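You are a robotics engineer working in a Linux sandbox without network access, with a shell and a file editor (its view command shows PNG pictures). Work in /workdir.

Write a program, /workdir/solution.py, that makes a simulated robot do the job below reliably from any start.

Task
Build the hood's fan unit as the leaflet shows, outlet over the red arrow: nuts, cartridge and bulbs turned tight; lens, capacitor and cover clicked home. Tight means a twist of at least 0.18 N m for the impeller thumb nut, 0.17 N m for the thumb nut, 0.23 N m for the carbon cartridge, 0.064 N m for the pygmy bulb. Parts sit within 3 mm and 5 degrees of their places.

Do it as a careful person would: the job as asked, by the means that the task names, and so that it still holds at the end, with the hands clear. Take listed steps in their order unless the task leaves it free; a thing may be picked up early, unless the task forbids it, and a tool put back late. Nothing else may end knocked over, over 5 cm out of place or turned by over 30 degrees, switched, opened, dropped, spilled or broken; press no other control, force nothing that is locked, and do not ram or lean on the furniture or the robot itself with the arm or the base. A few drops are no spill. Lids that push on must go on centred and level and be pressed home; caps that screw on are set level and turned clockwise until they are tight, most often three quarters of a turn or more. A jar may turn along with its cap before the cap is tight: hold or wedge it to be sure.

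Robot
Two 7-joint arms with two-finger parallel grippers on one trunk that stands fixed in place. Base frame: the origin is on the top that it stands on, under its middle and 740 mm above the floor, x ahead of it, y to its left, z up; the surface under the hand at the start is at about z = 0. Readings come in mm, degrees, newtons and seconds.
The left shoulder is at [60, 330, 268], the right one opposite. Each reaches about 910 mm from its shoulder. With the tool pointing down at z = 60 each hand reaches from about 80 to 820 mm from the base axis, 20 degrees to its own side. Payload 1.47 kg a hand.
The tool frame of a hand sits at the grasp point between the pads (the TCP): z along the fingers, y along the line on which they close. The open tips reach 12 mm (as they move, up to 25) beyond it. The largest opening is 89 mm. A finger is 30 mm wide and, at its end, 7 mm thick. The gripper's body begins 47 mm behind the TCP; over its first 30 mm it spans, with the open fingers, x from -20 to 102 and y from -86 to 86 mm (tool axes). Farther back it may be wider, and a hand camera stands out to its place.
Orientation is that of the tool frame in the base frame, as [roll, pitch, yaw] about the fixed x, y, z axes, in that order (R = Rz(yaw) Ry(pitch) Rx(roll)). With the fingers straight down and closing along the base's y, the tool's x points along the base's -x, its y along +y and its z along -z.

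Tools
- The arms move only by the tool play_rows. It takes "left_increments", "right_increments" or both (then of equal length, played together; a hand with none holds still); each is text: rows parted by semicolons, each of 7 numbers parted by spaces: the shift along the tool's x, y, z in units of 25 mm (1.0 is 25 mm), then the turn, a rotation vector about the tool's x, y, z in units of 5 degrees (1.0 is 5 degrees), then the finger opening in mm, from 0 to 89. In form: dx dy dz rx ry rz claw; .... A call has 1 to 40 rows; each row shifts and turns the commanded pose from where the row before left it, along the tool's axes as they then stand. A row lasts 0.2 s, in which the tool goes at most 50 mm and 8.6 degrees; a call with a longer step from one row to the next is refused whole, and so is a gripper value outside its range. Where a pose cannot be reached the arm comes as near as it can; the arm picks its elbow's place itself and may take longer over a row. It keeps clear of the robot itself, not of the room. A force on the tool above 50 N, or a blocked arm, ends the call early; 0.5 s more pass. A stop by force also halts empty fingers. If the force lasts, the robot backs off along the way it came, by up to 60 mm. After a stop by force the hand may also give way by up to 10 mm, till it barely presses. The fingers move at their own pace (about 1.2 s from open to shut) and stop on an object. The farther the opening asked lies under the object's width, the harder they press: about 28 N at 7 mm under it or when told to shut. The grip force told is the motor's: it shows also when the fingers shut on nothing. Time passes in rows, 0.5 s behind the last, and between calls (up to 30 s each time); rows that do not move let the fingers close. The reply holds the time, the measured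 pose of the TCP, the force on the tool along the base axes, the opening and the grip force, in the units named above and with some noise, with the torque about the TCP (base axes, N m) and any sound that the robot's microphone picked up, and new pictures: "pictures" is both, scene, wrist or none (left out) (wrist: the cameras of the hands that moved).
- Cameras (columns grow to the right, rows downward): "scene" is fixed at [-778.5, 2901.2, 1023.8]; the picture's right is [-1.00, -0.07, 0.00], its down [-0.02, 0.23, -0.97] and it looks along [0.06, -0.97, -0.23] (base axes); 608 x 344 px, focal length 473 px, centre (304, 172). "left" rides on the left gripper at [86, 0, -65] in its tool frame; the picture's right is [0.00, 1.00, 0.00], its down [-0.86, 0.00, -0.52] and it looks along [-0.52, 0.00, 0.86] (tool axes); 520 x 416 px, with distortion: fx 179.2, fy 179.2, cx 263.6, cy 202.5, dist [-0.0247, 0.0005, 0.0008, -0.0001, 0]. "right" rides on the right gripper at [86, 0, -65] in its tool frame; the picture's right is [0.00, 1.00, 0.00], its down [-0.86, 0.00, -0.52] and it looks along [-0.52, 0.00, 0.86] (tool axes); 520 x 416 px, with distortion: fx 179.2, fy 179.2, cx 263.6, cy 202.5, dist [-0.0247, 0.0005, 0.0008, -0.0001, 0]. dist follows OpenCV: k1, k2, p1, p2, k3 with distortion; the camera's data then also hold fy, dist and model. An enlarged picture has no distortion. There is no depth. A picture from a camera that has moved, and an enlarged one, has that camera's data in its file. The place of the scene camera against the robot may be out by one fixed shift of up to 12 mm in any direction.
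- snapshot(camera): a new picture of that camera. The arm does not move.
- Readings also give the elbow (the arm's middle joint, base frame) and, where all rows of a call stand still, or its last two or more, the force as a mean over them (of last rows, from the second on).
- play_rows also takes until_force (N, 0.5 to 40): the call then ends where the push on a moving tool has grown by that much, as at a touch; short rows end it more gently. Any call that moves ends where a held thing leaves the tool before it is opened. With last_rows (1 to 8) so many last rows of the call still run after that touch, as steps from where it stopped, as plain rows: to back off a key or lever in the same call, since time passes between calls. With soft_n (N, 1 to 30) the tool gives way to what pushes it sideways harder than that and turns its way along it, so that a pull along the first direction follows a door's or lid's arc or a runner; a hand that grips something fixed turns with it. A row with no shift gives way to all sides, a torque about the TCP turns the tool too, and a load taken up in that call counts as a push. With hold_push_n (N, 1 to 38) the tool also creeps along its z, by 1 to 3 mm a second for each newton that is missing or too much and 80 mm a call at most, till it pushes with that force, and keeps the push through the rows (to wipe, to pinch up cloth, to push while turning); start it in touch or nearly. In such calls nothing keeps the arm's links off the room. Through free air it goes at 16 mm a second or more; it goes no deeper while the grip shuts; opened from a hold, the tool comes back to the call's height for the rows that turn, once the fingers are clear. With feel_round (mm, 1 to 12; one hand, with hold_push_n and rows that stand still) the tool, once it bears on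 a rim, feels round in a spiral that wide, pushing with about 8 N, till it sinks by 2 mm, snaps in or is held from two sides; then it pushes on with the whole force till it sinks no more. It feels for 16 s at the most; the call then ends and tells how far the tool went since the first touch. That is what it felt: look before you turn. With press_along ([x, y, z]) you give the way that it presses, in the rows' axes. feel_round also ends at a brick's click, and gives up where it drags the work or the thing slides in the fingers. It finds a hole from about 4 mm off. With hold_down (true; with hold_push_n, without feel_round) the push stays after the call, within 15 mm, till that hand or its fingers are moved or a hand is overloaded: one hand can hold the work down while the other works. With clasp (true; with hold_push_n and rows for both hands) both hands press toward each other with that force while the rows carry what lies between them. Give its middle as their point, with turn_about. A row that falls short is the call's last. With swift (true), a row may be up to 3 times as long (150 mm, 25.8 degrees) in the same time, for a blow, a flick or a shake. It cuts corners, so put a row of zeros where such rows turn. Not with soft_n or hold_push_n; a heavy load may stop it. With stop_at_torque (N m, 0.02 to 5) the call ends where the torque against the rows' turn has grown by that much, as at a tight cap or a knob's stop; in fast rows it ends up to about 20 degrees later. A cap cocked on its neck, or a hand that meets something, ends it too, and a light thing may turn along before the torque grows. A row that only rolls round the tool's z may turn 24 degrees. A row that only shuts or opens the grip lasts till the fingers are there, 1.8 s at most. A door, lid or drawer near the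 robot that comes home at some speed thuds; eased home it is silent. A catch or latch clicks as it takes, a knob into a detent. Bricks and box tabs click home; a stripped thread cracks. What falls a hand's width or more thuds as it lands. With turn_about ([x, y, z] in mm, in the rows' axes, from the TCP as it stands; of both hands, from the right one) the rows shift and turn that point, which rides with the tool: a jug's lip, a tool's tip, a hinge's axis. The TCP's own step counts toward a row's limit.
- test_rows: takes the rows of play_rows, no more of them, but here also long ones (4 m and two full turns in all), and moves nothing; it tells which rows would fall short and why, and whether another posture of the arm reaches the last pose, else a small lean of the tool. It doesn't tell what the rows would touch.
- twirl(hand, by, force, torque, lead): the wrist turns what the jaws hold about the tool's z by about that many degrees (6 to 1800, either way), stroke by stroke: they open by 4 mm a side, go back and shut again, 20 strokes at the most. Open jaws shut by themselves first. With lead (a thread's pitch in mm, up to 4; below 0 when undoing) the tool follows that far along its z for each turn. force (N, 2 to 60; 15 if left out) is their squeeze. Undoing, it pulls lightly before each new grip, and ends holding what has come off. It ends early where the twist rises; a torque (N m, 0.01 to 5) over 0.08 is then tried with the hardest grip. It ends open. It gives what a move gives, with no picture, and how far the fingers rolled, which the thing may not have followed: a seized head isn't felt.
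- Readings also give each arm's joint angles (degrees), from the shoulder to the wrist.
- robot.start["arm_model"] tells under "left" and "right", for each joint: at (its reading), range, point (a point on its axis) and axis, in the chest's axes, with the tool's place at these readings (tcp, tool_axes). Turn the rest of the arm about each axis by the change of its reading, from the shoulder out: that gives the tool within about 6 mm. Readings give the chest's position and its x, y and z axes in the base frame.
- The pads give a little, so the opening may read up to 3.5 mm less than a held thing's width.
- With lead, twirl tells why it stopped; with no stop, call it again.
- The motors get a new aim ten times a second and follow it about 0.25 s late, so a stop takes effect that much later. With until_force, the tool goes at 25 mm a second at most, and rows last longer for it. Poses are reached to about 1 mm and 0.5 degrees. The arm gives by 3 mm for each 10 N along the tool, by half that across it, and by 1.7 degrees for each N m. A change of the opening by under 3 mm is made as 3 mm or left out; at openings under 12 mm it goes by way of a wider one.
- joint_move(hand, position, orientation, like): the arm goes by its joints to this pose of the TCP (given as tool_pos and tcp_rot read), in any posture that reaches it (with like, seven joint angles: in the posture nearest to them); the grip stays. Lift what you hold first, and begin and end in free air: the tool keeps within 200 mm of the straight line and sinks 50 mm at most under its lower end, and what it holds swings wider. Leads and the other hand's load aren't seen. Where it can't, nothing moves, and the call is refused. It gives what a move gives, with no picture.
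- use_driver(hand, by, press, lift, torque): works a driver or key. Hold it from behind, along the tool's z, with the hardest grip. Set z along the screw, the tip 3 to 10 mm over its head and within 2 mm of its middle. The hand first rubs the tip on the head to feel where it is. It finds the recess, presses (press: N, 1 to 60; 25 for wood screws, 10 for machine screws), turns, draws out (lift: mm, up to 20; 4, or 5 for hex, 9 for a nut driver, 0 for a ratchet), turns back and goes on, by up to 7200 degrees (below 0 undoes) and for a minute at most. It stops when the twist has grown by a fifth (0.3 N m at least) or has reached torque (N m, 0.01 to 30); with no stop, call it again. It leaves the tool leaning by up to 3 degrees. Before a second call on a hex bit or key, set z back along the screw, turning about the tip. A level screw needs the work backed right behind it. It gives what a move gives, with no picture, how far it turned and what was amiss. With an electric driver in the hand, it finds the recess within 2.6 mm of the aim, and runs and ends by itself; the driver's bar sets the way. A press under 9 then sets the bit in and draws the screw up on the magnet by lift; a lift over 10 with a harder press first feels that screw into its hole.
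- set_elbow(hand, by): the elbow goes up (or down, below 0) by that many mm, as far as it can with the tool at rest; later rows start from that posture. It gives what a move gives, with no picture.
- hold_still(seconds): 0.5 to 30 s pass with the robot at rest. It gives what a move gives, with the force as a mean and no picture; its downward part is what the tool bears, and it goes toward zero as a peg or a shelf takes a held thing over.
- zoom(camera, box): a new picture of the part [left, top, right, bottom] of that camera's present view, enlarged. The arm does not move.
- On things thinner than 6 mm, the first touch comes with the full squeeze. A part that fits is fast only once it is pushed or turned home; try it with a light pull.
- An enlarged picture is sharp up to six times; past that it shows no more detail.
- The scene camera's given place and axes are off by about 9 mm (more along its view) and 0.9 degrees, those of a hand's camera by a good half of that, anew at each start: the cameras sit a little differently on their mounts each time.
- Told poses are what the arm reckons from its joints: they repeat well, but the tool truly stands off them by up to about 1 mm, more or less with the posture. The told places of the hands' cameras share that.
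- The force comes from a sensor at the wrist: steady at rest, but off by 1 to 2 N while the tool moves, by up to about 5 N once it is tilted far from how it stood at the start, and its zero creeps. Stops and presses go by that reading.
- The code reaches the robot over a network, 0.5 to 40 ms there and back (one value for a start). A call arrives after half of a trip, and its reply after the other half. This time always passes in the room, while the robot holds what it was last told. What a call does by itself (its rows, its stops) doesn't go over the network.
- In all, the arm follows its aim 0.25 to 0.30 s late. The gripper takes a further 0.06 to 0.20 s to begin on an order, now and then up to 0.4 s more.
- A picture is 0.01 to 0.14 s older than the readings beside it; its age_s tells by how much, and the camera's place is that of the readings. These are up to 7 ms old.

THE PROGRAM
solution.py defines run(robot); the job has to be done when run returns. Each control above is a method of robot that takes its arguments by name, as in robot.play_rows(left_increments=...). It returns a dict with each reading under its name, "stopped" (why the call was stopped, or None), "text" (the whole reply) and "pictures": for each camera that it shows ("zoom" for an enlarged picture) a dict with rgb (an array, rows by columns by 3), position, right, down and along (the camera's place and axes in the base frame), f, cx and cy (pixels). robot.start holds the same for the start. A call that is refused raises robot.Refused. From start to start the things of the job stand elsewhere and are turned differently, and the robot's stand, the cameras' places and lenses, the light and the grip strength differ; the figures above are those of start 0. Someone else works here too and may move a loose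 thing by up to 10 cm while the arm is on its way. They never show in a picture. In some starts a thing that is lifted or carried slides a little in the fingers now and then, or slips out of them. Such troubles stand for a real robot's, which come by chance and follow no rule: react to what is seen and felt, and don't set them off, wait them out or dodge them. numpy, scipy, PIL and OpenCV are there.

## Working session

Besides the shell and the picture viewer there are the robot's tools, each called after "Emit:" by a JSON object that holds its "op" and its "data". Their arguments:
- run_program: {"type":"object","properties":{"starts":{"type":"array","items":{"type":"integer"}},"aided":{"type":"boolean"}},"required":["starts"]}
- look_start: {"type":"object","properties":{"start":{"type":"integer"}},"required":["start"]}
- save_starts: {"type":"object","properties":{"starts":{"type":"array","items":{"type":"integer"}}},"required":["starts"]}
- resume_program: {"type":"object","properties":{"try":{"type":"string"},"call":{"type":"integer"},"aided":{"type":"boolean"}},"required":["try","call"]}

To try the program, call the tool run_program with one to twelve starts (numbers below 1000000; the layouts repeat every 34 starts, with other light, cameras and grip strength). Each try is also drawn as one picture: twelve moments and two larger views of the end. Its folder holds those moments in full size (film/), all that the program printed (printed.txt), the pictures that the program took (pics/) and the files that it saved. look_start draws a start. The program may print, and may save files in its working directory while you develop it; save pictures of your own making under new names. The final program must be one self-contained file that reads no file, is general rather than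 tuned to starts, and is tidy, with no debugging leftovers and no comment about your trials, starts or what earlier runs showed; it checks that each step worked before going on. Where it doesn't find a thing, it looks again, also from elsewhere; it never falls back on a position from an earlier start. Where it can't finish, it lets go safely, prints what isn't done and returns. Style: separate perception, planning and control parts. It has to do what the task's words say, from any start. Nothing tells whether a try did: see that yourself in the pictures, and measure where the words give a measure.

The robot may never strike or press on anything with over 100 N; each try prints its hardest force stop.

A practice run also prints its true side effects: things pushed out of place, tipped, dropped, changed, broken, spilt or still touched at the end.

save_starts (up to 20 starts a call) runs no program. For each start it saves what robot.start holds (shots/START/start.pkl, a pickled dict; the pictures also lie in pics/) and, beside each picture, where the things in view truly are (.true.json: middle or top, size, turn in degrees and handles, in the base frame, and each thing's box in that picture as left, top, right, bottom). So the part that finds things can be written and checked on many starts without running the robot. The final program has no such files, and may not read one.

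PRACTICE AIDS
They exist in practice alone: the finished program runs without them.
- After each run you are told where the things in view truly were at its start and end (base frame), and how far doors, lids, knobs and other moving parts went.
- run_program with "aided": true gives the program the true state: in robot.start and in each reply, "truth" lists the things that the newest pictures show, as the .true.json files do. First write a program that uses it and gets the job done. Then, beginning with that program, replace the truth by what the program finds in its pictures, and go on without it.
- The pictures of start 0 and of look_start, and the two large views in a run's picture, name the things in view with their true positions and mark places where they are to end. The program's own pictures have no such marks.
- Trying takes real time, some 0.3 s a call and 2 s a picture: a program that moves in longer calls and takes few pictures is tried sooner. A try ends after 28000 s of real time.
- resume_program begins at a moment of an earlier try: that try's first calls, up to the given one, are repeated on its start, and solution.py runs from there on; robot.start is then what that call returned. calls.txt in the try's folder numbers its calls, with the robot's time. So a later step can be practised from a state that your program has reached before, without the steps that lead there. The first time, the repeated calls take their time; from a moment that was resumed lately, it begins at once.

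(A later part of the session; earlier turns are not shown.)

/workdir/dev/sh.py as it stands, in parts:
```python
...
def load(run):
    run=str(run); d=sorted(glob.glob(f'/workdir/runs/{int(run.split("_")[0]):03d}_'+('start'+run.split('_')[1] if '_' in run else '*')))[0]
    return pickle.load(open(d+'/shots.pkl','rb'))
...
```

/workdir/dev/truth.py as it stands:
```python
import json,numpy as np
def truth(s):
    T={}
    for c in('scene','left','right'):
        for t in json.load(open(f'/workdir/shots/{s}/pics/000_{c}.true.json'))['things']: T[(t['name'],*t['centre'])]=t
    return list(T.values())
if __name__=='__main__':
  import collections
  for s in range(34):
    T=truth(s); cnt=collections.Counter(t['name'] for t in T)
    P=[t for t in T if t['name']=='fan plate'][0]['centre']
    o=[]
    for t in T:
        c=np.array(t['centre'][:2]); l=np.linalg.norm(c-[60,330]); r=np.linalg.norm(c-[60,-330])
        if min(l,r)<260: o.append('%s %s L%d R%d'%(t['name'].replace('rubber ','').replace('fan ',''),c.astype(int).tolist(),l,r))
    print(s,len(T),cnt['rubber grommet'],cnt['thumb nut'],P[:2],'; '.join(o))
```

View /workdir/start0/pics/000_scene.png

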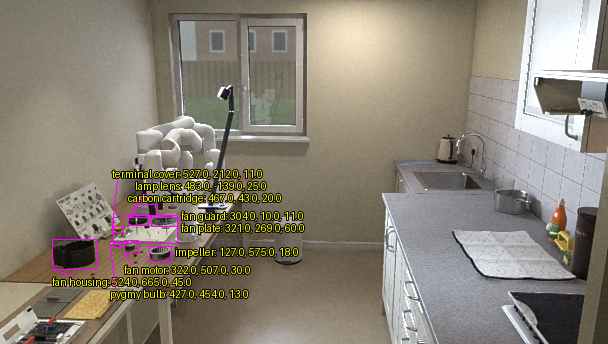

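View /workdir/start0/pics/000_right.png

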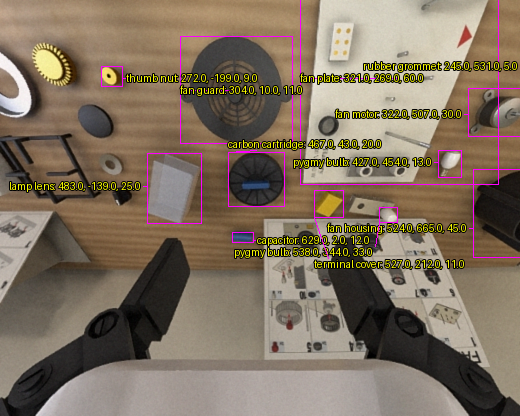

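```bash
cd /workdir; ls v pics runs/008_start0 runs/007_start0; cat dev/m_parts.py | head -120; cat dev/sh.py dev/mont.py; cat shots/0/pics/000_right.true.json | head -60
```

```text
pics:

runs/007_start0:
calls.txt
film
film.png
pics
printed.txt
shots.pkl
solution.py

runs/008_start0:
calls.txt
film
film.png
pics
printed.txt
shots.pkl
solution.py

v:
a.png
b.png
from met import *
import pickle
cal=pickle.load(open('cal0.pkl','rb'))
S=load('6_0')+load('7'); DZ={'left':-0.55,'right':1.26}
def C_(c): return shift(0,0,-DZ[c['hand']])@campose(c)@twist(cal[c['hand']])
def go(tags,build,par,xy,yaw,fixed=(),pre=turn(Z,0),sig=(3,3,2,2,1.5,1,1,0.7,0.7,0.5,0.5),zp=2,yp=1):
    A=[c for c in S if c['tag'] in tags]
    def place(x,i): return C_(A[i]),shift(xy[0]+x[0],xy[1]+x[1],x[2])@turn(Z,yaw+x[3])@pre
    x,p=fit(A,build,par,place,np.zeros(4),[3,3,zp,yp],sig=(5,4,3,3),fixed=list(par),verbose=False)
    x,p=fit(A,build,par,place,x,[3,3,zp,yp],sig=sig,fixed=fixed); print(tags,x)
    return [drawn(c) for c in A]
def tube(p): return Shape([Round(p['r'],0,p['h'],bore=p['b'])])
def rednut(p): return Shape([Round(p['r0'],0,p['z1'],rims='b'),Round(p['r'],p['z1'],p['h'])])
def motor(p):
    s=[Round(p['r'],0,p['h'],rims='b'),Round(p['cr'],p['h'],p['cz']),Round(p['sr'],p['cz'],60,rims='b')]
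    for a in(90,210,330): s.append(Round(p['lr'],p['l0'],p['l1'],polar(p['lR'],a),bore=p['lb'],rims='tT'))
    return Shape(s,[circle(0,0,p['b0'],p['r']+.1),circle(0,0,p['b1'],p['r']+.1)])
def impeller(p): return Shape([Round(p['r'],p['z1'],p['h'],bore=p['ri']),Round(p['r0'],0,p['z0'],rims='b'),Round(p['r']-2,0,p['z1'],bore=p['ri']+1,rims=''),Round(p['hr'],p['z0'],p['hz'],bore=p['hb'])])
def guard(p):
    s=[Round(p['r'],0,p['t'],bore=p['ri'],rims='tT'),Round(p['br'],0,p['h'],rims='t')]+[Round(p['lr'],0,p['t'],(d*p['R'],0),bore=p['lb'],rims='tT') for d in(-1,1)]
    return Shape(s)
def cart(p): return Shape([Round(p['r'],0,p['t']),Block((p['l'],p['w']),p['t'],p['h'],rims='tv')],[circle(0,0,p['t'],p['ri'])])
def box(p): return Shape([Block((p['l'],p['w']),0,p['h'])])
def holder(p): return Shape([Block((p['l'],p['w']),0,p['h'])],[circle(-p['d'],0,p['h'],p['b'])])
def bulb(p): return Shape([Round(p['r0'],p['z0'],p['z1'],rims=''),Round(p['r1'],p['z1'],p['z2'],top=p['r'],rims='b'),Round(p['r'],p['z2'],p['z3'],rims=''),Round(p['r'],p['z3'],p['z4'],top=p['r4'],rims='t')])
if __name__=='__main__':
    ims=[]
    ims+=go(['rubber grommet'],tube,dict(r=8.7,h=9,b=3.5),(222,667),0)
    ims+=go(['impeller thumb nut','rednut'],rednut,dict(r0=7.5,z1=15,r=12.8,h=27),(258,585),0)
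    ims+=go(['fan motor','motor'],motor,dict(r=24,h=36,cr=9,cz=39,sr=3,lr=8.5,l0=9,l1=12,lR=36,lb=3.6,b0=9,b1=29),(322,510),9-180*0)
    ims+=go(['impeller'],impeller,dict(r=55,z1=33,h=36,ri=43,r0=55,z0=3,hr=11,hz=8,hb=3.5),(127,575),0)
    ims+=go(['fan guard','guard'],guard,dict(r=82,t=4,ri=51,br=11,h=21,lr=11,R=89,lb=4),(304,10),-90)
    ims+=go(['carbon cartridge'],cart,dict(r=59,t=22,l=56,w=12,h=40,ri=55),(467,43),-88)
    ims+=go(['thumb nut','nut'],lambda p:Shape([Round(p['r'],p['z'],p['h'],bore=p['b'])]),dict(r=12,z=4,h=17,b=3.2),(272,-199),0,zp=.01)
    ims+=go(['cover'],box,dict(l=54,w=38,h=22),(527,212),155)
    ims+=go(['holder'],holder,dict(l=100,w=40,h=20,d=28,b=7.5),(533,316),-100+180)
    ims+=go(['pygmy bulb'],bulb,dict(r0=6.8,z0=4,z1=22,r1=8,z2=30,r=13,z3=47,z4=54,r4=9),(427,454),0,pre=shift(28.5,0,13)@turn(Y,-90))
    mont(ims[:12],'/workdir/v/a.png',4,0.95);mont(ims[12:],'/workdir/v/b.png',5,0.75)
import sys,pickle,glob,cv2
sys.path.insert(0,'/workdir/dev')
from mont import mont
def load(run):
    run=str(run); d=sorted(glob.glob(f'/workdir/runs/{int(run.split("_")[0]):03d}_'+('start'+run.split('_')[1] if '_' in run else '*')))[0]
    return pickle.load(open(d+'/shots.pkl','rb'))
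if __name__=='__main__':
    S=load(sys.argv[1]); cols=int(sys.argv[2]); sc=float(sys.argv[3])
    idx=eval(sys.argv[4]) if len(sys.argv)>4 else range(len(S))
    idx=[i for i in idx if i<len(S)]
    mont([S[i]['rgb'][::-1,::-1,::-1] for i in idx],'/workdir/v/a.png',cols,sc,[f"{i} {S[i]['tag']}" for i in idx])
import sys,cv2,numpy as np
def mont(files,out,cols,scale=1.0,labels=None):
    ims=[cv2.imread(f) if isinstance(f,str) else f for f in files]
    h=max(i.shape[0] for i in ims); w=max(i.shape[1] for i in ims)
    rows=(len(ims)+cols-1)//cols
    M=np.zeros((rows*h,cols*w,3),np.uint8)
    for k,i in enumerate(ims):
        i=i.copy()
        if labels: cv2.putText(i,str(labels[k]),(3,14),0,0.5,(0,255,255),1)
        M[k//cols*h:k//cols*h+i.shape[0],k%cols*w:k%cols*w+i.shape[1]]=i
    if scale!=1: M=cv2.resize(M,None,fx=scale,fy=scale,interpolation=cv2.INTER_AREA if scale<1 else cv2.INTER_CUBIC)
    cv2.imwrite(out,M)
if __name__=='__main__':
    mont(sys.argv[4:],sys.argv[1],int(sys.argv[2]),float(sys.argv[3]),[f.split('/')[-1][:-4] for f in sys.argv[4:]])
{"time_s": 0.0, "things": [{"name": "fan plate", "centre": [321.0, 269.0, 60.0], "size": [300.0, 250.0, 120.0], "yaw": 1.0, "tilt": 0, "foot_top_z": [0.0, 120.0], "box": [300, -24, 498, 184]}, {"name": "rubber grommet", "centre": [245.0, 531.0, 5.0], "size": [18.0, 17.0, 9.0], "yaw": 72.0, "tilt": 0, "foot_top_z": [0.0, 9.0], "box": [526, 57, 536, 70]}, {"name": "rubber grommet", "centre": [222.0, 667.0, 5.0], "size": [18.0, 17.0, 9.0], "yaw": -94.0, "tilt": 0, "foot_top_z": [0.0, 9.0]}, {"name": "rubber grommet", "centre": [376.0, 815.0, 5.0], "size": [18.0, 17.0, 9.0], "yaw": -57.0, "tilt": 0, "foot_top_z": [0.0, 9.0]}, {"name": "fan motor", "centre": [322.0, 507.0, 30.0], "size": [80.0, 72.0, 60.0], "yaw": 9.0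, "tilt": 0, "foot_top_z": [0.0, 60.0], "box": [468, 88, 528, 136]}, {"name": "impeller", "centre": [127.0, 575.0, 18.0], "size": [110.0, 110.0, 36.0], "yaw": -86.0, "tilt": 0, "foot_top_z": [0.0, 36.0]}, {"name": "fan housing", "centre": [524.0, 665.0, 45.0], "size": [196.0, 167.0, 90.0], "yaw": -110.0, "tilt": 0, "foot_top_z": [0.0, 90.0], "box": [473, 169, 541, 257]}, {"name": "fan guard", "centre": [304.0, 10.0, 11.0], "size": [200.0, 164.0, 22.0], "yaw": -90.0, "tilt": 0, "foot_top_z": [0.0, 22.0], "box": [180, 36, 292, 143]}, {"name": "impeller thumb nut", "centre": [258.0, 585.0, 14.0], "size": [26.0, 26.0, 28.0], "yaw": -91.0, "tilt": 0, "foot_top_z": [0.0, 28.0]}, {"name": "thumb nut", "centre": [272.0, -199.0, 9.0], "size": [25.0, 25.0, 17.0], "yaw": 161.0, "tilt": 0, "foot_top_z": [0.0, 17.0], "box": [101, 66, 122, 86]}, {"name": "carbon cartridge", "centre": [467.0, 43.0, 20.0], "size": [120.0, 117.0, 40.0], "yaw": -88.0, "tilt": 0, "foot_top_z": [0.0, 40.0], "box": [228, 152, 284, 206]}, {"name": "pygmy bulb", "centre": [538.0, 344.0, 33.0], "size": [26.0, 26.0, 57.0], "yaw": -100.0, "tilt": 0, "foot_top_z": [4.0, 61.0], "box": [379, 207, 397, 222]}, {"name": "pygmy bulb", "centre": [427.0, 454.0, 13.0], "size": [26.0, 26.0, 57.0], "yaw": 0.0, "tilt": 90, "foot_top_z": [0.0, 26.0], "box": [438, 150, 461, 177]}, {"name": "lamp lens", "centre": [483.0, -139.0, 25.0], "size": [50.0, 130.0, 76.0], "yaw": -114.0, "tilt": 90, "foot_top_z": [0.0, 50.0], "box": [147, 153, 201, 223]}, {"name": "capacitor", "centre": [629.0, 2.0, 12.0], "size": [25.0, 25.0, 52.0], "yaw": 85.0, "tilt": 90, "foot_top_z": [0.0, 25.0], "box": [232, 232, 253, 242]}, {"name": "terminal cover", "centre": [527.0, 212.0, 11.0], "size": [54.0, 38.0, 22.0], "yaw": 155.0, "tilt": 0, "foot_top_z":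 [0.0, 22.0], "box": [314, 190, 343, 217]}]}
```

```bash
cd /workdir; python - <<'E'
import sys; sys.path.insert(0,'dev')
from sh import load
for r in ('4','5','6_0','6_1','7'):
    try:
        S=load(r); print(r,[(i,c['tag']) for i,c in enumerate(S)])
    except Exception as e: print(r,e)
E
python dev/sh.py 6_0 6 0.6
```

```text
4 [Errno 2] No such file or directory: '/workdir/runs/004_start0/shots.pkl'
5 [(0, 'leaflet'), (1, 'leaflet'), (2, 'leaflet'), (3, 'leaflet'), (4, 'leaflet'), (5, 'leaflet'), (6, 'leaflet'), (7, 'leaflet'), (8, 'leaflet'), (9, 'leaflet'), (10, 'leaflet'), (11, 'leaflet'), (12, 'leaflet')]
6_0 [(0, 'fan motor'), (1, 'fan motor'), (2, 'fan motor'), (3, 'impeller'), (4, 'impeller'), (5, 'impeller thumb nut'), (6, 'impeller thumb nut'), (7, 'rubber grommet'), (8, 'rubber grommet'), (9, 'fan housing'), (10, 'fan housing'), (11, 'fan housing'), (12, 'pygmy bulb'), (13, 'pygmy bulb'), (14, 'fan guard'), (15, 'fan guard'), (16, 'carbon cartridge'), (17, 'carbon cartridge'), (18, 'thumb nut'), (19, 'thumb nut'), (20, 'lamp lens'), (21, 'lamp lens'), (22, 'lamp lens'), (23, 'capacitor')]
6_1 [(0, 'plate'), (1, 'plate'), (2, 'plate'), (3, 'plate'), (4, 'plate'), (5, 'plate'), (6, 'plate'), (7, 'plate'), (8, 'plate'), (9, 'plate'), (10, 'plate'), (11, 'plate'), (12, 'plate'), (13, 'plate'), (14, 'plate'), (15, 'plate'), (16, 'plate'), (17, 'plate'), (18, 'plate'), (19, 'plate'), (20, 'plate'), (21, 'plate'), (22, 'plate'), (23, 'plate'), (24, 'plate'), (25, 'plate'), (26, 'plate'), (27, 'plate'), (28, 'plate'), (29, 'plate')]
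7 [(0, 'plate'), (1, 'plate'), (2, 'plate'), (3, 'plate'), (4, 'plate'), (5, 'plate'), (6, 'plate'), (7, 'plate'), (8, 'plate'), (9, 'plate'), (10, 'holder'), (11, 'holder'), (12, 'cover'), (13, 'cover'), (14, 'rednut'), (15, 'motor'), (16, 'impeller'), (17, 'housing'), (18, 'plate'), (19, 'plate'), (20, 'plate'), (21, 'plate'), (22, 'nut'), (23, 'guard'), (24, 'cap'), (25, 'fing89'), (26, 'fing60'), (27, 'fing30'), (28, 'fing10'), (29, 'fing0')]
```

View /workdir/v/a.png

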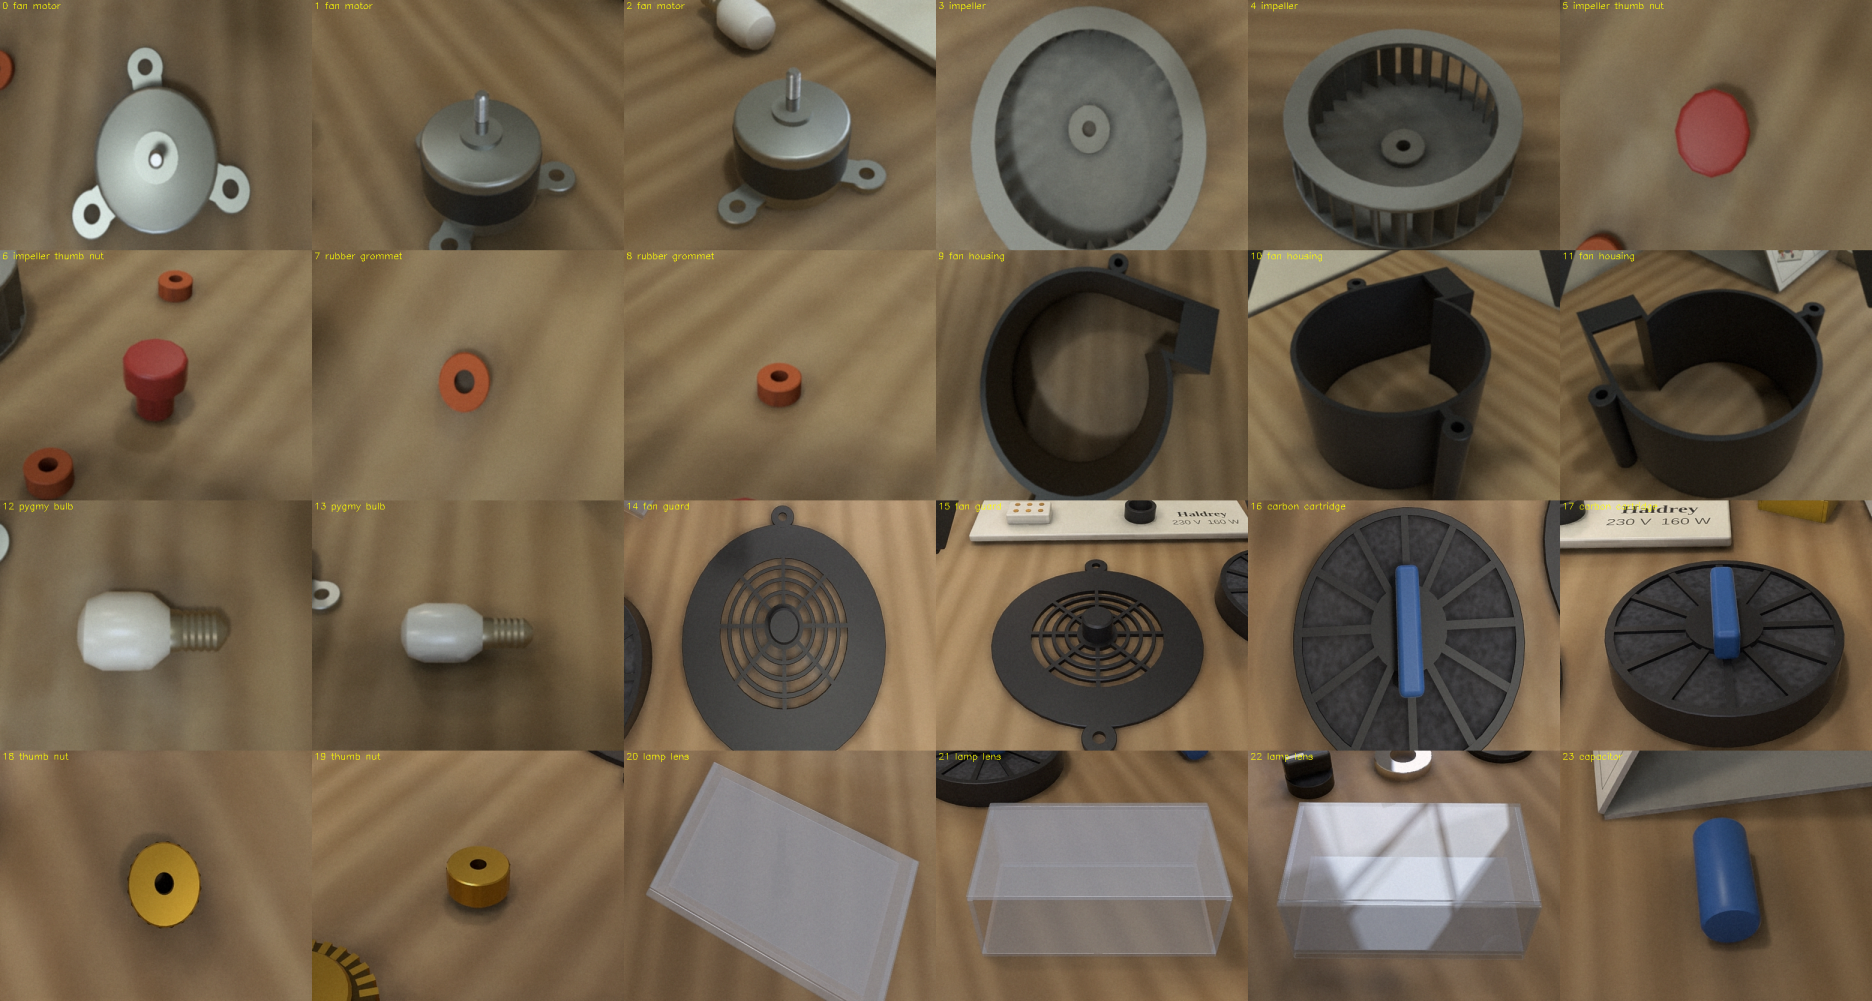

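```bash
cd /workdir; python dev/sh.py 5 4 0.9 "range(1,13)"; cp v/a.png v/b.png; python dev/sh.py 7 6 0.6
```

```text
(no output)
```

View /workdir/v/b.png

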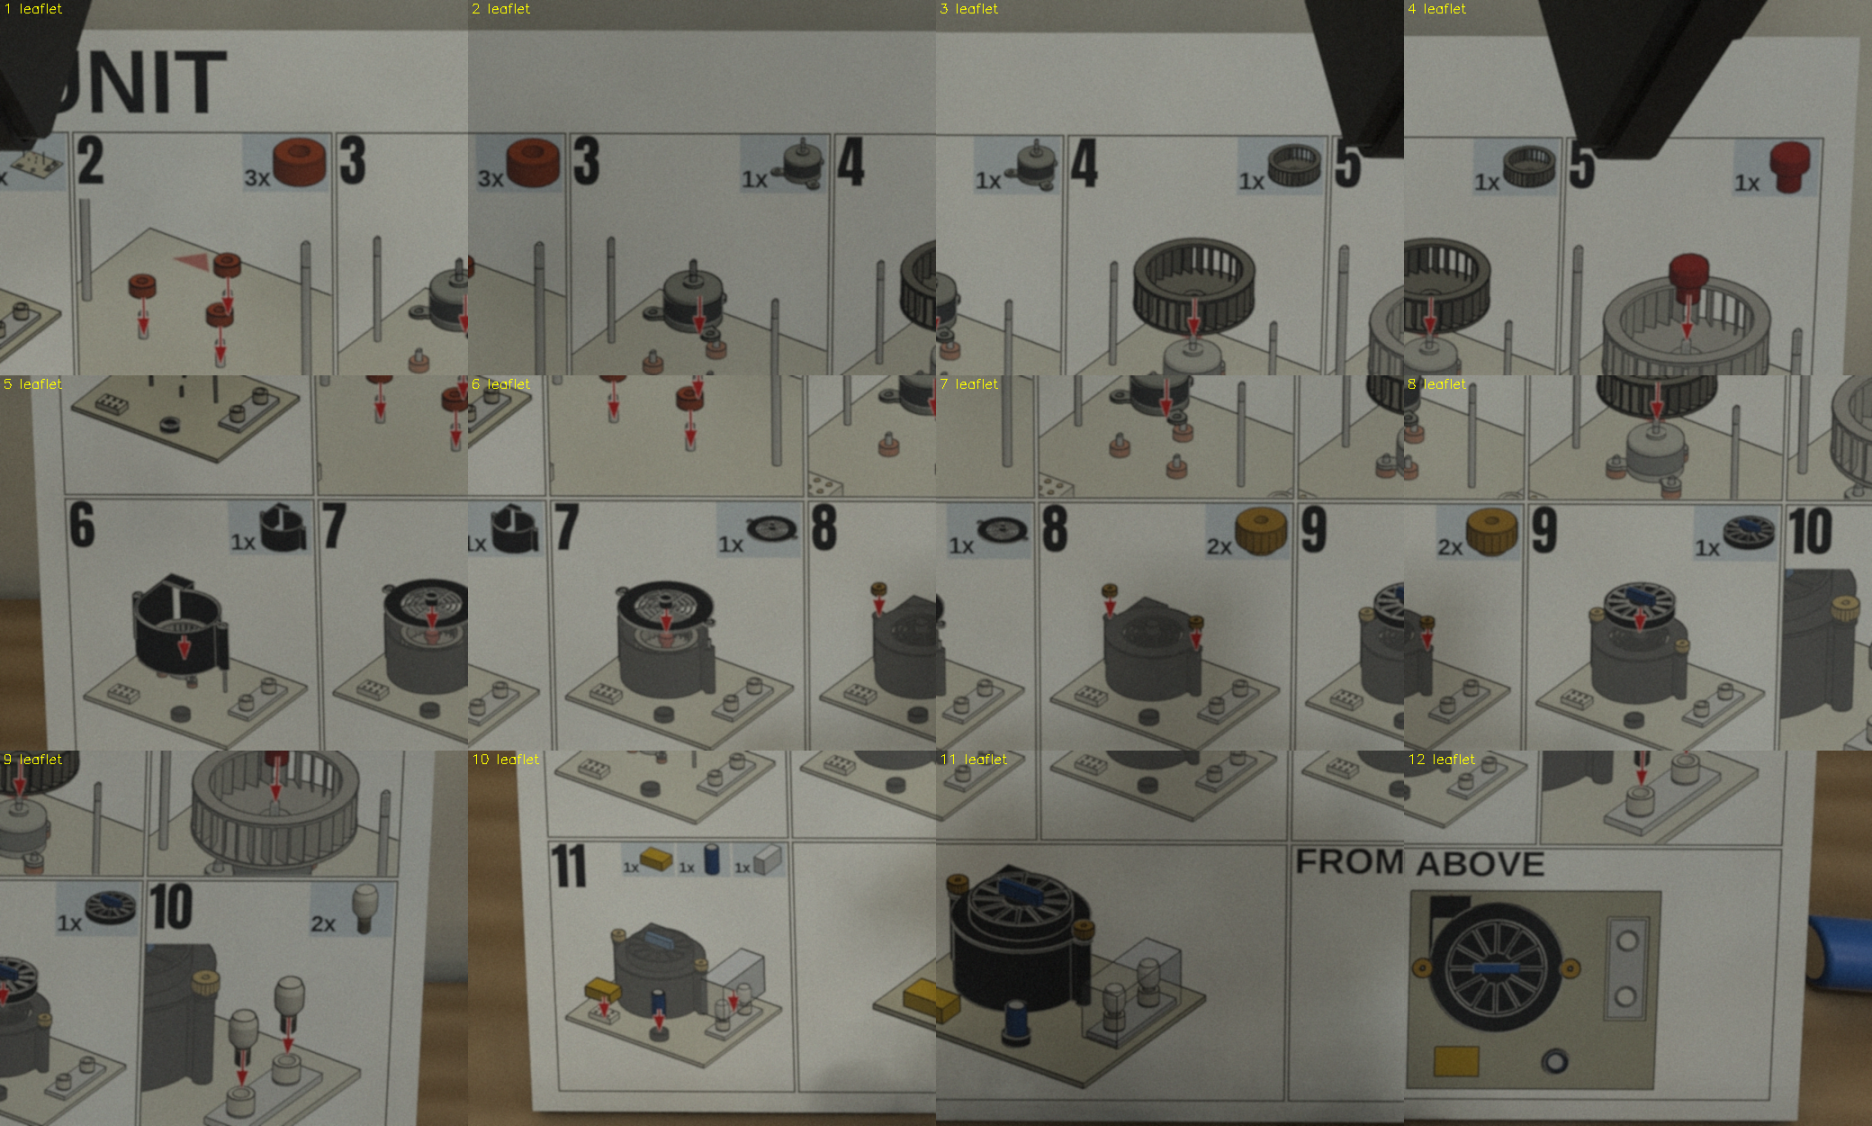

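View /workdir/v/a.png

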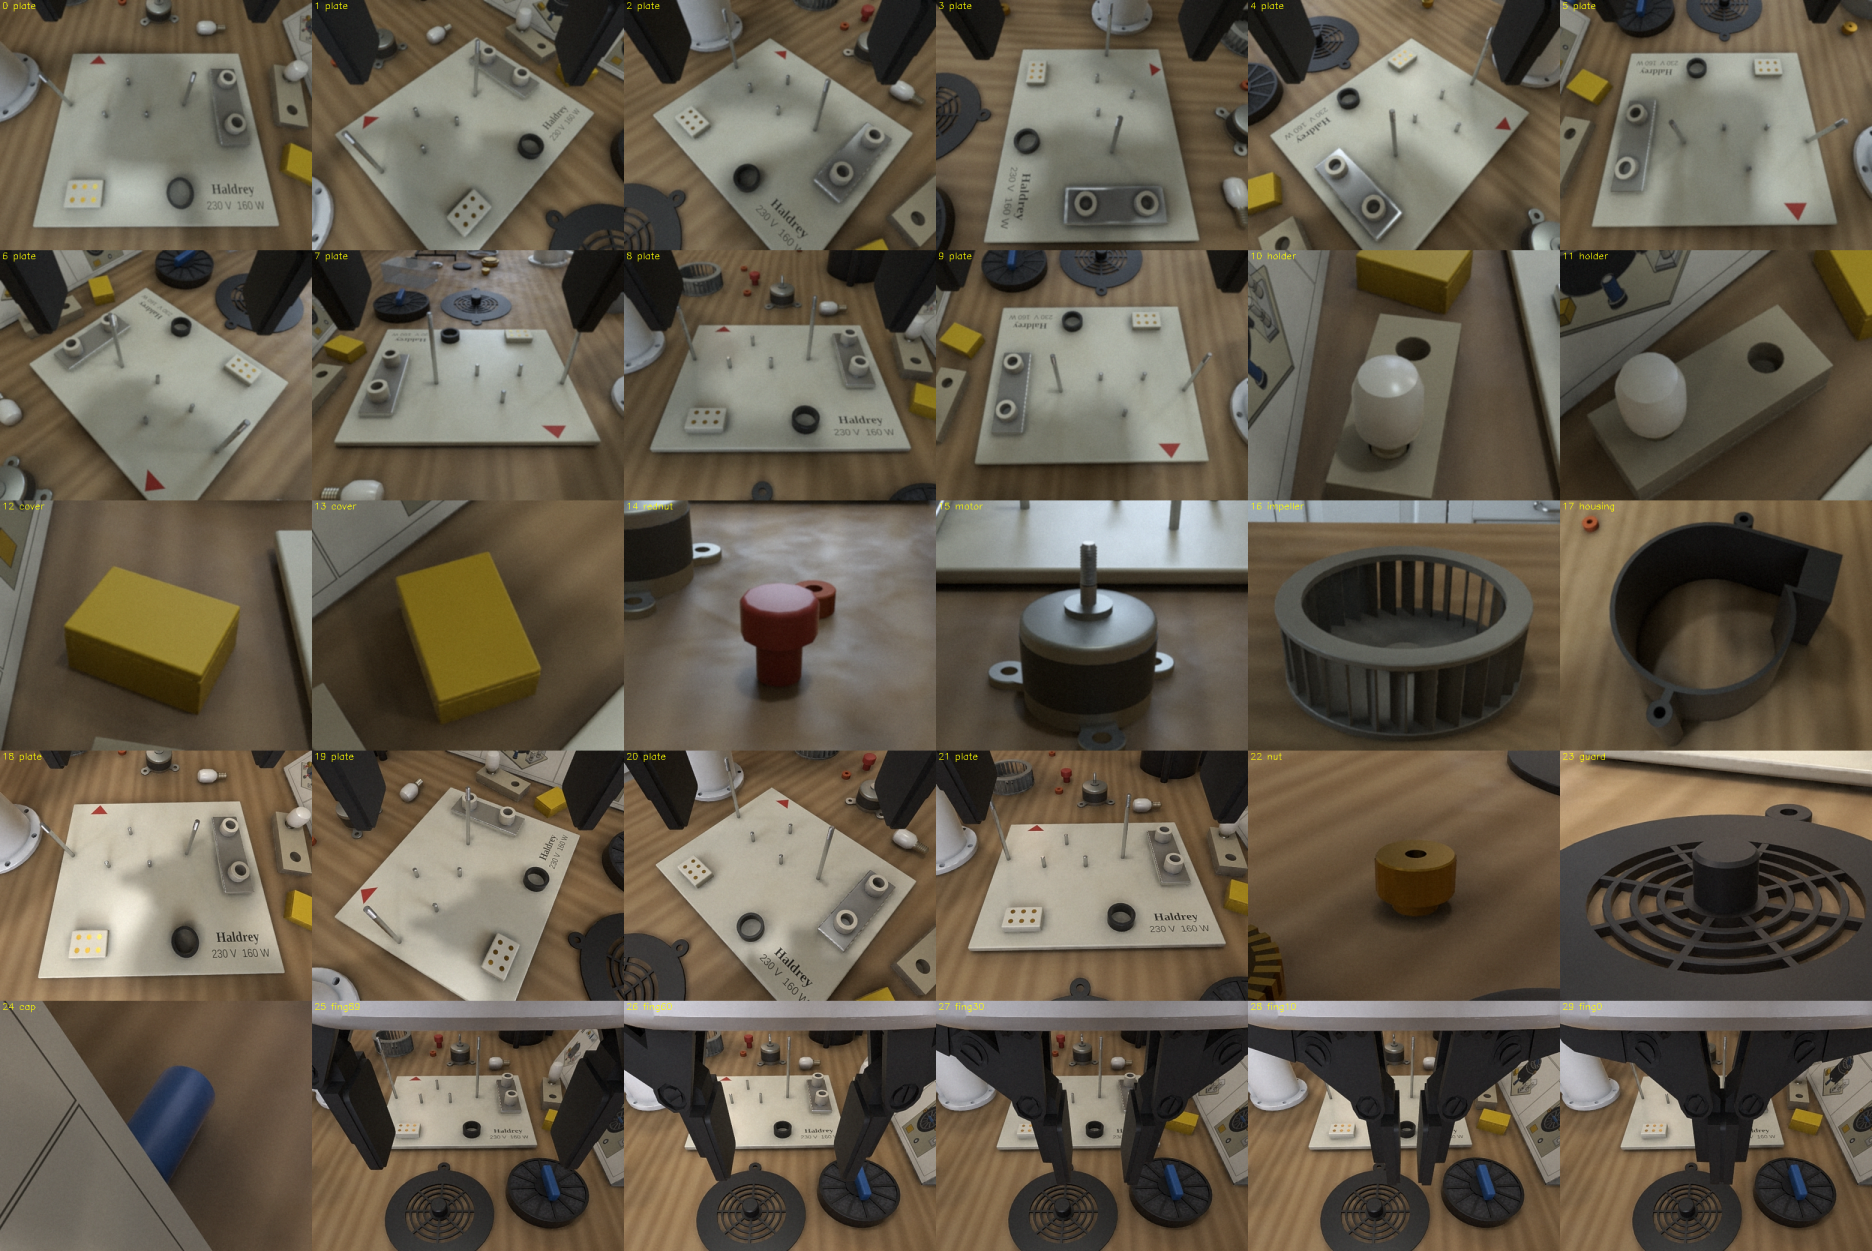

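```bash
cd /workdir; cat dev/m_plate.py dev/m_cal.py dev/m3.py | cut -c1-260; python - <<'E'
import sys; sys.path.insert(0,'dev')
from truth import truth
import collections
c=collections.defaultdict(collections.Counter)
for s in range(34):
    for t in truth(s): c[t['name']][(t['tilt'],tuple(t['foot_top_z']))]+=1
for k,v in c.items(): print(k,dict(v))
import pickle
st=pickle.load(open('shots/0/start.pkl','rb')); print(st['arm_model'])
E
```

```text
from met import *
S=load('6_1')
def build(p):
    z=p['z']; fx,fy=p['fx'],p['fy']
    s=[Block((300,250),0,z,rims='t')]
    for a in(90,210,330): s.append(Round(p['sr'],z,p['sz'],np.add((fx,fy),polar(p['sR'],a)),rims='b'))
    for d in(-1,1): s.append(Round(p['rr'],z,p['rz'],(fx+d*p['rR'],fy),rims='b'))
    s.append(Block((p['lw'],p['ll']),z,p['lz'],(p['lx'],p['ly']),rims='tv'))
    for d in(-1,1): s.append(Round(p['kr'],p['lz'],p['kz'],(p['kx'],p['ky']+d*p['kd']),bore=p['kb']))
    s.append(Block((p['tw'],p['tl']),z,p['tz'],(p['tx'],p['ty']),rims='tv'))
    s.append(Round(p['cr'],z,p['cz'],(p['cx'],p['cy']),bore=p['cb']))
    m=[circle(p['dx0']+i*p['dx'],p['dy0']+j*p['dy'],p['dz'],p['dr']) for i in(-1,0,1) for j in(-1,1)]
    m+=outline([(p['ax']-p['aw'],p['ay0'],z),(p['ax']+p['aw'],p['ay0'],z),(p['ax'],p['ay1'],z)])
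    return Shape(s,m)
par=dict(z=6,fx=-45,fy=28,sr=3,sz=26,sR=37,rr=3,rz=118,rR=90,lw=43,ll=122,lz=12,lx=115,ly=28,kr=13,kz=32,kx=115,ky=28,kd=37,kb=7.5,tw=46,tl=30,tz=20,tx=-90,ty=-90,cr=17,cz=20,cx=30,cy=-90,cb=13,dx0=-90,dy0=-90,dx=13,dy=7,dz=20.3,dr=3,ax=-101,aw=14,ay0=103,ay1=
if __name__=='__main__':
    def place(x,i): return campose(S[i])@twist(x[:6]),shift(337+x[6],-220+x[7],x[9])@turn(Z,-91+x[8])
    x,p=fit(S,build,par,place,np.zeros(10),[5,5,5,.6,.6,.6,1,1,1,0.3],sig=(10,10,8,8,6,6,4,4),fixed=list(par)); print(x)
    def place2(x,i): return campose(S[i])@twist(x[10+i//6*6:16+i//6*6])@twist(x[:6]),shift(337+x[6],-220+x[7],x[9])@turn(Z,-91+x[8])
    x,p=fit(S,build,par,place2,np.r_[x,np.zeros(30)],[5,5,5,.6,.6,.6,1,1,1,0.3]+[.5,.5,.5,.1,.1,.1]*5,sig=(4,4,3,3,2,2,1.5,1.5,1,1,0.7,0.7)); print(x[:10],x[10:].reshape(-1,6))
    mont([drawn(S[i]) for i in (0,12,13,14,15,16,18,24,28)],'/workdir/v/a.png',3,1.2)
from met import *
from m_plate import build,par
import pickle
S=load('7')
par.update(z=8,fx=-45,fy=28,sR=36,rR=89,lw=41,ll=121,lz=16,lx=112,ly=28,kr=12.4,kz=36,kx=112,ky=28,kd=35,kb=7.5,tw=45,tl=29,tz=19.3,cr=16.7,cz=22,cb=13,dz=20.5,dr=2.85,ax=-102,aw=15,ay0=102.5,ay1=121)
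out={}
for h in('left','right'):
    A=[c for c in S if c['tag']=='plate' and c['hand']==h]
    for c in A: print(h,apply(inverse(pose(*c['pose'])),c['position']),c['pose'][1].T@c['along'],c['pose'][1].T@c['right'],c['q'])
    def place(x,i): return campose(A[i])@twist(x[:6]),shift(321+x[6],269+x[7],x[9])@turn(Z,1+x[8])
    x,p=fit(A,build,par,place,np.zeros(10),[5,5,5,.6,.6,.6,1,1,1,3],sig=(10,10,8,8,6,6,4,4,2,2,1,1,0.7,0.7),fixed=list(par)); print(x)
    def place2(x,i): return campose(A[i])@twist(x[10+i*6:16+i*6])@twist(x[:6]),shift(321+x[6],269+x[7],x[9])@turn(Z,1+x[8])
    y,p=fit(A,build,par,place2,np.r_[x,np.zeros(6*len(A))],[5,5,5,.6,.6,.6,1,1,1,3]+[.5,.5,.5,.03,.03,.03]*len(A),sig=(2,1.5,1,1,0.7,0.7),fixed=list(par)); print(y[:10])
    for i,c in enumerate(A):
        C=campose(c); print('resid (base)',C[:3,:3]@y[10+6*i:13+6*i],y[13+6*i:16+6*i],'told cam - nominal',c['position']-apply(pose(*c['pose']),[86,0,-65]))
    out[h]=y[:6]
pickle.dump(out,open('cal0.pkl','wb'))
from m_parts import *
ims=[]
def motor(p):
    s=[Round(p['r'],0,p['h'],rims='b'),Round(p['cr'],p['h'],p['cz']),Round(3,p['cz'],60,rims='b')]
    for a in(90,210,330): s.append(Round(p['lr'],0,p['l1'],polar(p['lR'],a),bore=p['lb'],rims='tT'))
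    return Shape(s,[circle(0,0,p['b0'],p['r']+.1),circle(0,0,p['b1'],p['r']+.1)])
ims+=go(['fan motor','motor'],motor,dict(r=26,h=36,cr=9,cz=39,lr=8.5,l1=3.5,lR=36,lb=3.6,b0=9,b1=29),(323.4,498.5),9,zp=0.01)[2:]
def housing(p):
    h=90
    s=[Scroll((-180,p['a1']),(p['r0'],p['r1']),p['t'],h),Block((p['t'],p['L']),0,h,(-p['r0']+p['t']/2,p['L']/2),rims='tb'),
       Block((p['t'],p['L']-p['y0']),0,h,(p['x0'],(p['L']+p['y0'])/2)),Block((p['x0']+p['t']/2+p['r0'],p['L']-p['y1']),87,h,((p['x0']+p['t']/2-p['r0'])/2,(p['L']+p['y1'])/2),rims='t')]
    s+=[Round(p['lr'],0,h,(d*89,0),bore=p['lb']) for d in(-1,1)]
    return Shape(s)
c=apply(shift(524,665)@turn(Z,-110),[-1,-6.3,0])
ims+=go(['fan housing','housing'],housing,dict(a1=122,r0=81,r1=66.5,t=4,L=89.5,y0=51,x0=-34,y1=61.5,lr=8.7,lb=3.8),c[:2],-110,zp=0.01,fixed=['a1','y0'])
def lens(p): return Shape([Block((p['w'],p['l']),0,p['h'])],clear=True)
ims+=go(['lamp lens'],lens,dict(w=50,l=130,h=76),(483,-139),-114,pre=shift(-38,0,25)@turn(Y,90),zp=0.01)
ims+=go(['capacitor','cap'],lambda p:Shape([Round(p['r'],0,p['h'])]),dict(r=12.5,h=52),(629,2),85,pre=shift(-26,0,12.5)@turn(Y,90),zp=0.01)
mont(ims,'/workdir/v/a.png',4,0.8)
ims=[]
for c in S:
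    if c['tag'] in('fing89','fing60','fing30'):
        w=float(c['tag'][4:]); Tl=campose(c)@inverse(pose([86,0,-65],np.array([[0,1,0],[-.856,0,-.517],[-.517,0,.856]]).T))
        F=Tl@pose((0,0,0),np.array([[1,0,0],[0,0,-1],[0,1,0]]).T)
        ims.append(rect(c,shift(0,0,1.26)@C_(c),F,min(w,88.8)/2,40,0.13,grid=5))
mont(ims,'/workdir/v/b.png',3)
fan plate {(0, (0.0, 120.0)): 34}
rubber grommet {(0, (0.0, 9.0)): 89}
fan motor {(0, (0.0, 60.0)): 34}
impeller {(0, (0.0, 36.0)): 34}
fan housing {(0, (0.0, 90.0)): 34}
fan guard {(0, (0.0, 22.0)): 34}
impeller thumb nut {(0, (0.0, 28.0)): 33}
thumb nut {(0, (0.0, 17.0)): 58}
carbon cartridge {(0, (0.0, 40.0)): 34}
pygmy bulb {(0, (4.0, 61.0)): 23, (90, (0.0, 26.0)): 44, (90, (-5.0, 30.0)): 1}
lamp lens {(90, (0.0, 50.0)): 29, (0, (0.0, 76.0)): 5}
capacitor {(90, (0.0, 25.0)): 34}
terminal cover {(0, (0.0, 22.0)): 15}
bulb holder {(0, (0.0, 20.0)): 4}
leaflet {(0, (0.0, 265.0)): 4}
knob bezel {(0, (0.0, 9.0)): 1}
{'left': {'at': [-87.74, -15.24, -0.98, 119.28, -0.27, 75.94, 91.37], 'range': [[-175.0, 175.0], [-116.0, 118.0], [-175.0, 175.0], [-3.0, 181.0], [-175.0, 175.0], [-95.0, 178.0], [-175.0, 175.0]], 'point': [[60.0, 330.0, 0.0], [60.0, 330.0, 0.0], [57.0, 253.0, 282.7], [58.1, 303.7, 296.5], [66.2, 654.7, 288.6], [66.2, 654.7, 288.6], [68.0, 730.7, 191.6]], 'axis': [[0.0, 0.0, -1.0], [-0.9992, 0.0395, 0.0], [0.0104, 0.2626, -0.9648], [-0.9997, 0.023, -0.0045], [-0.0234, -0.9698, 0.2427], [-0.9997, 0.0242, 0.0001], [0.0001, -0.0003, 1.0]], 'slides': [False, False, False, False, False, False, False], 'tcp': [68.0, 730.7, 41.8], 'tool_axes': [[-1.0, 0.0002, 0.0001], [0.0002, 1.0, 0.0003], [-0.0001, 0.0003, -1.0]]}, 'right': {'at': [43.56, 5.21, 6.47, 97.39, -0.7, 77.32, -129.88], 'range': [[-175.0, 175.0], [-116.0, 118.0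], [-175.0, 175.0], [-3.0, 181.0], [-175.0, 175.0], [-95.0, 178.0], [-175.0, 175.0]], 'point': [[60.0, -330.0, 0.0], [60.0, -330.0, 0.0], [79.3, -311.7, 291.8], [112.8, -271.6, 287.1], [338.6, -2.6, 288.2], [338.6, -2.6, 288.2], [387.5, 55.8, 191.4]], 'axis': [[0.0, 0.0, 1.0], [-0.6891, 0.7246, 0.0], [0.0658, 0.0625, 0.9959], [-0.766, 0.6427, 0.0102], [0.6257, 0.7491, -0.2176], [-0.7678, 0.6407, -0.0017], [0.0025, 0.0005, -1.0]], 'slides': [False, False, False, False, False, False, False], 'tcp': [387.9, 55.9, 41.6], 'tool_axes': [[-1.0, -0.0005, -0.0025], [-0.0005, 1.0, 0.0005], [0.0025, 0.0005, -1.0]]}}
```

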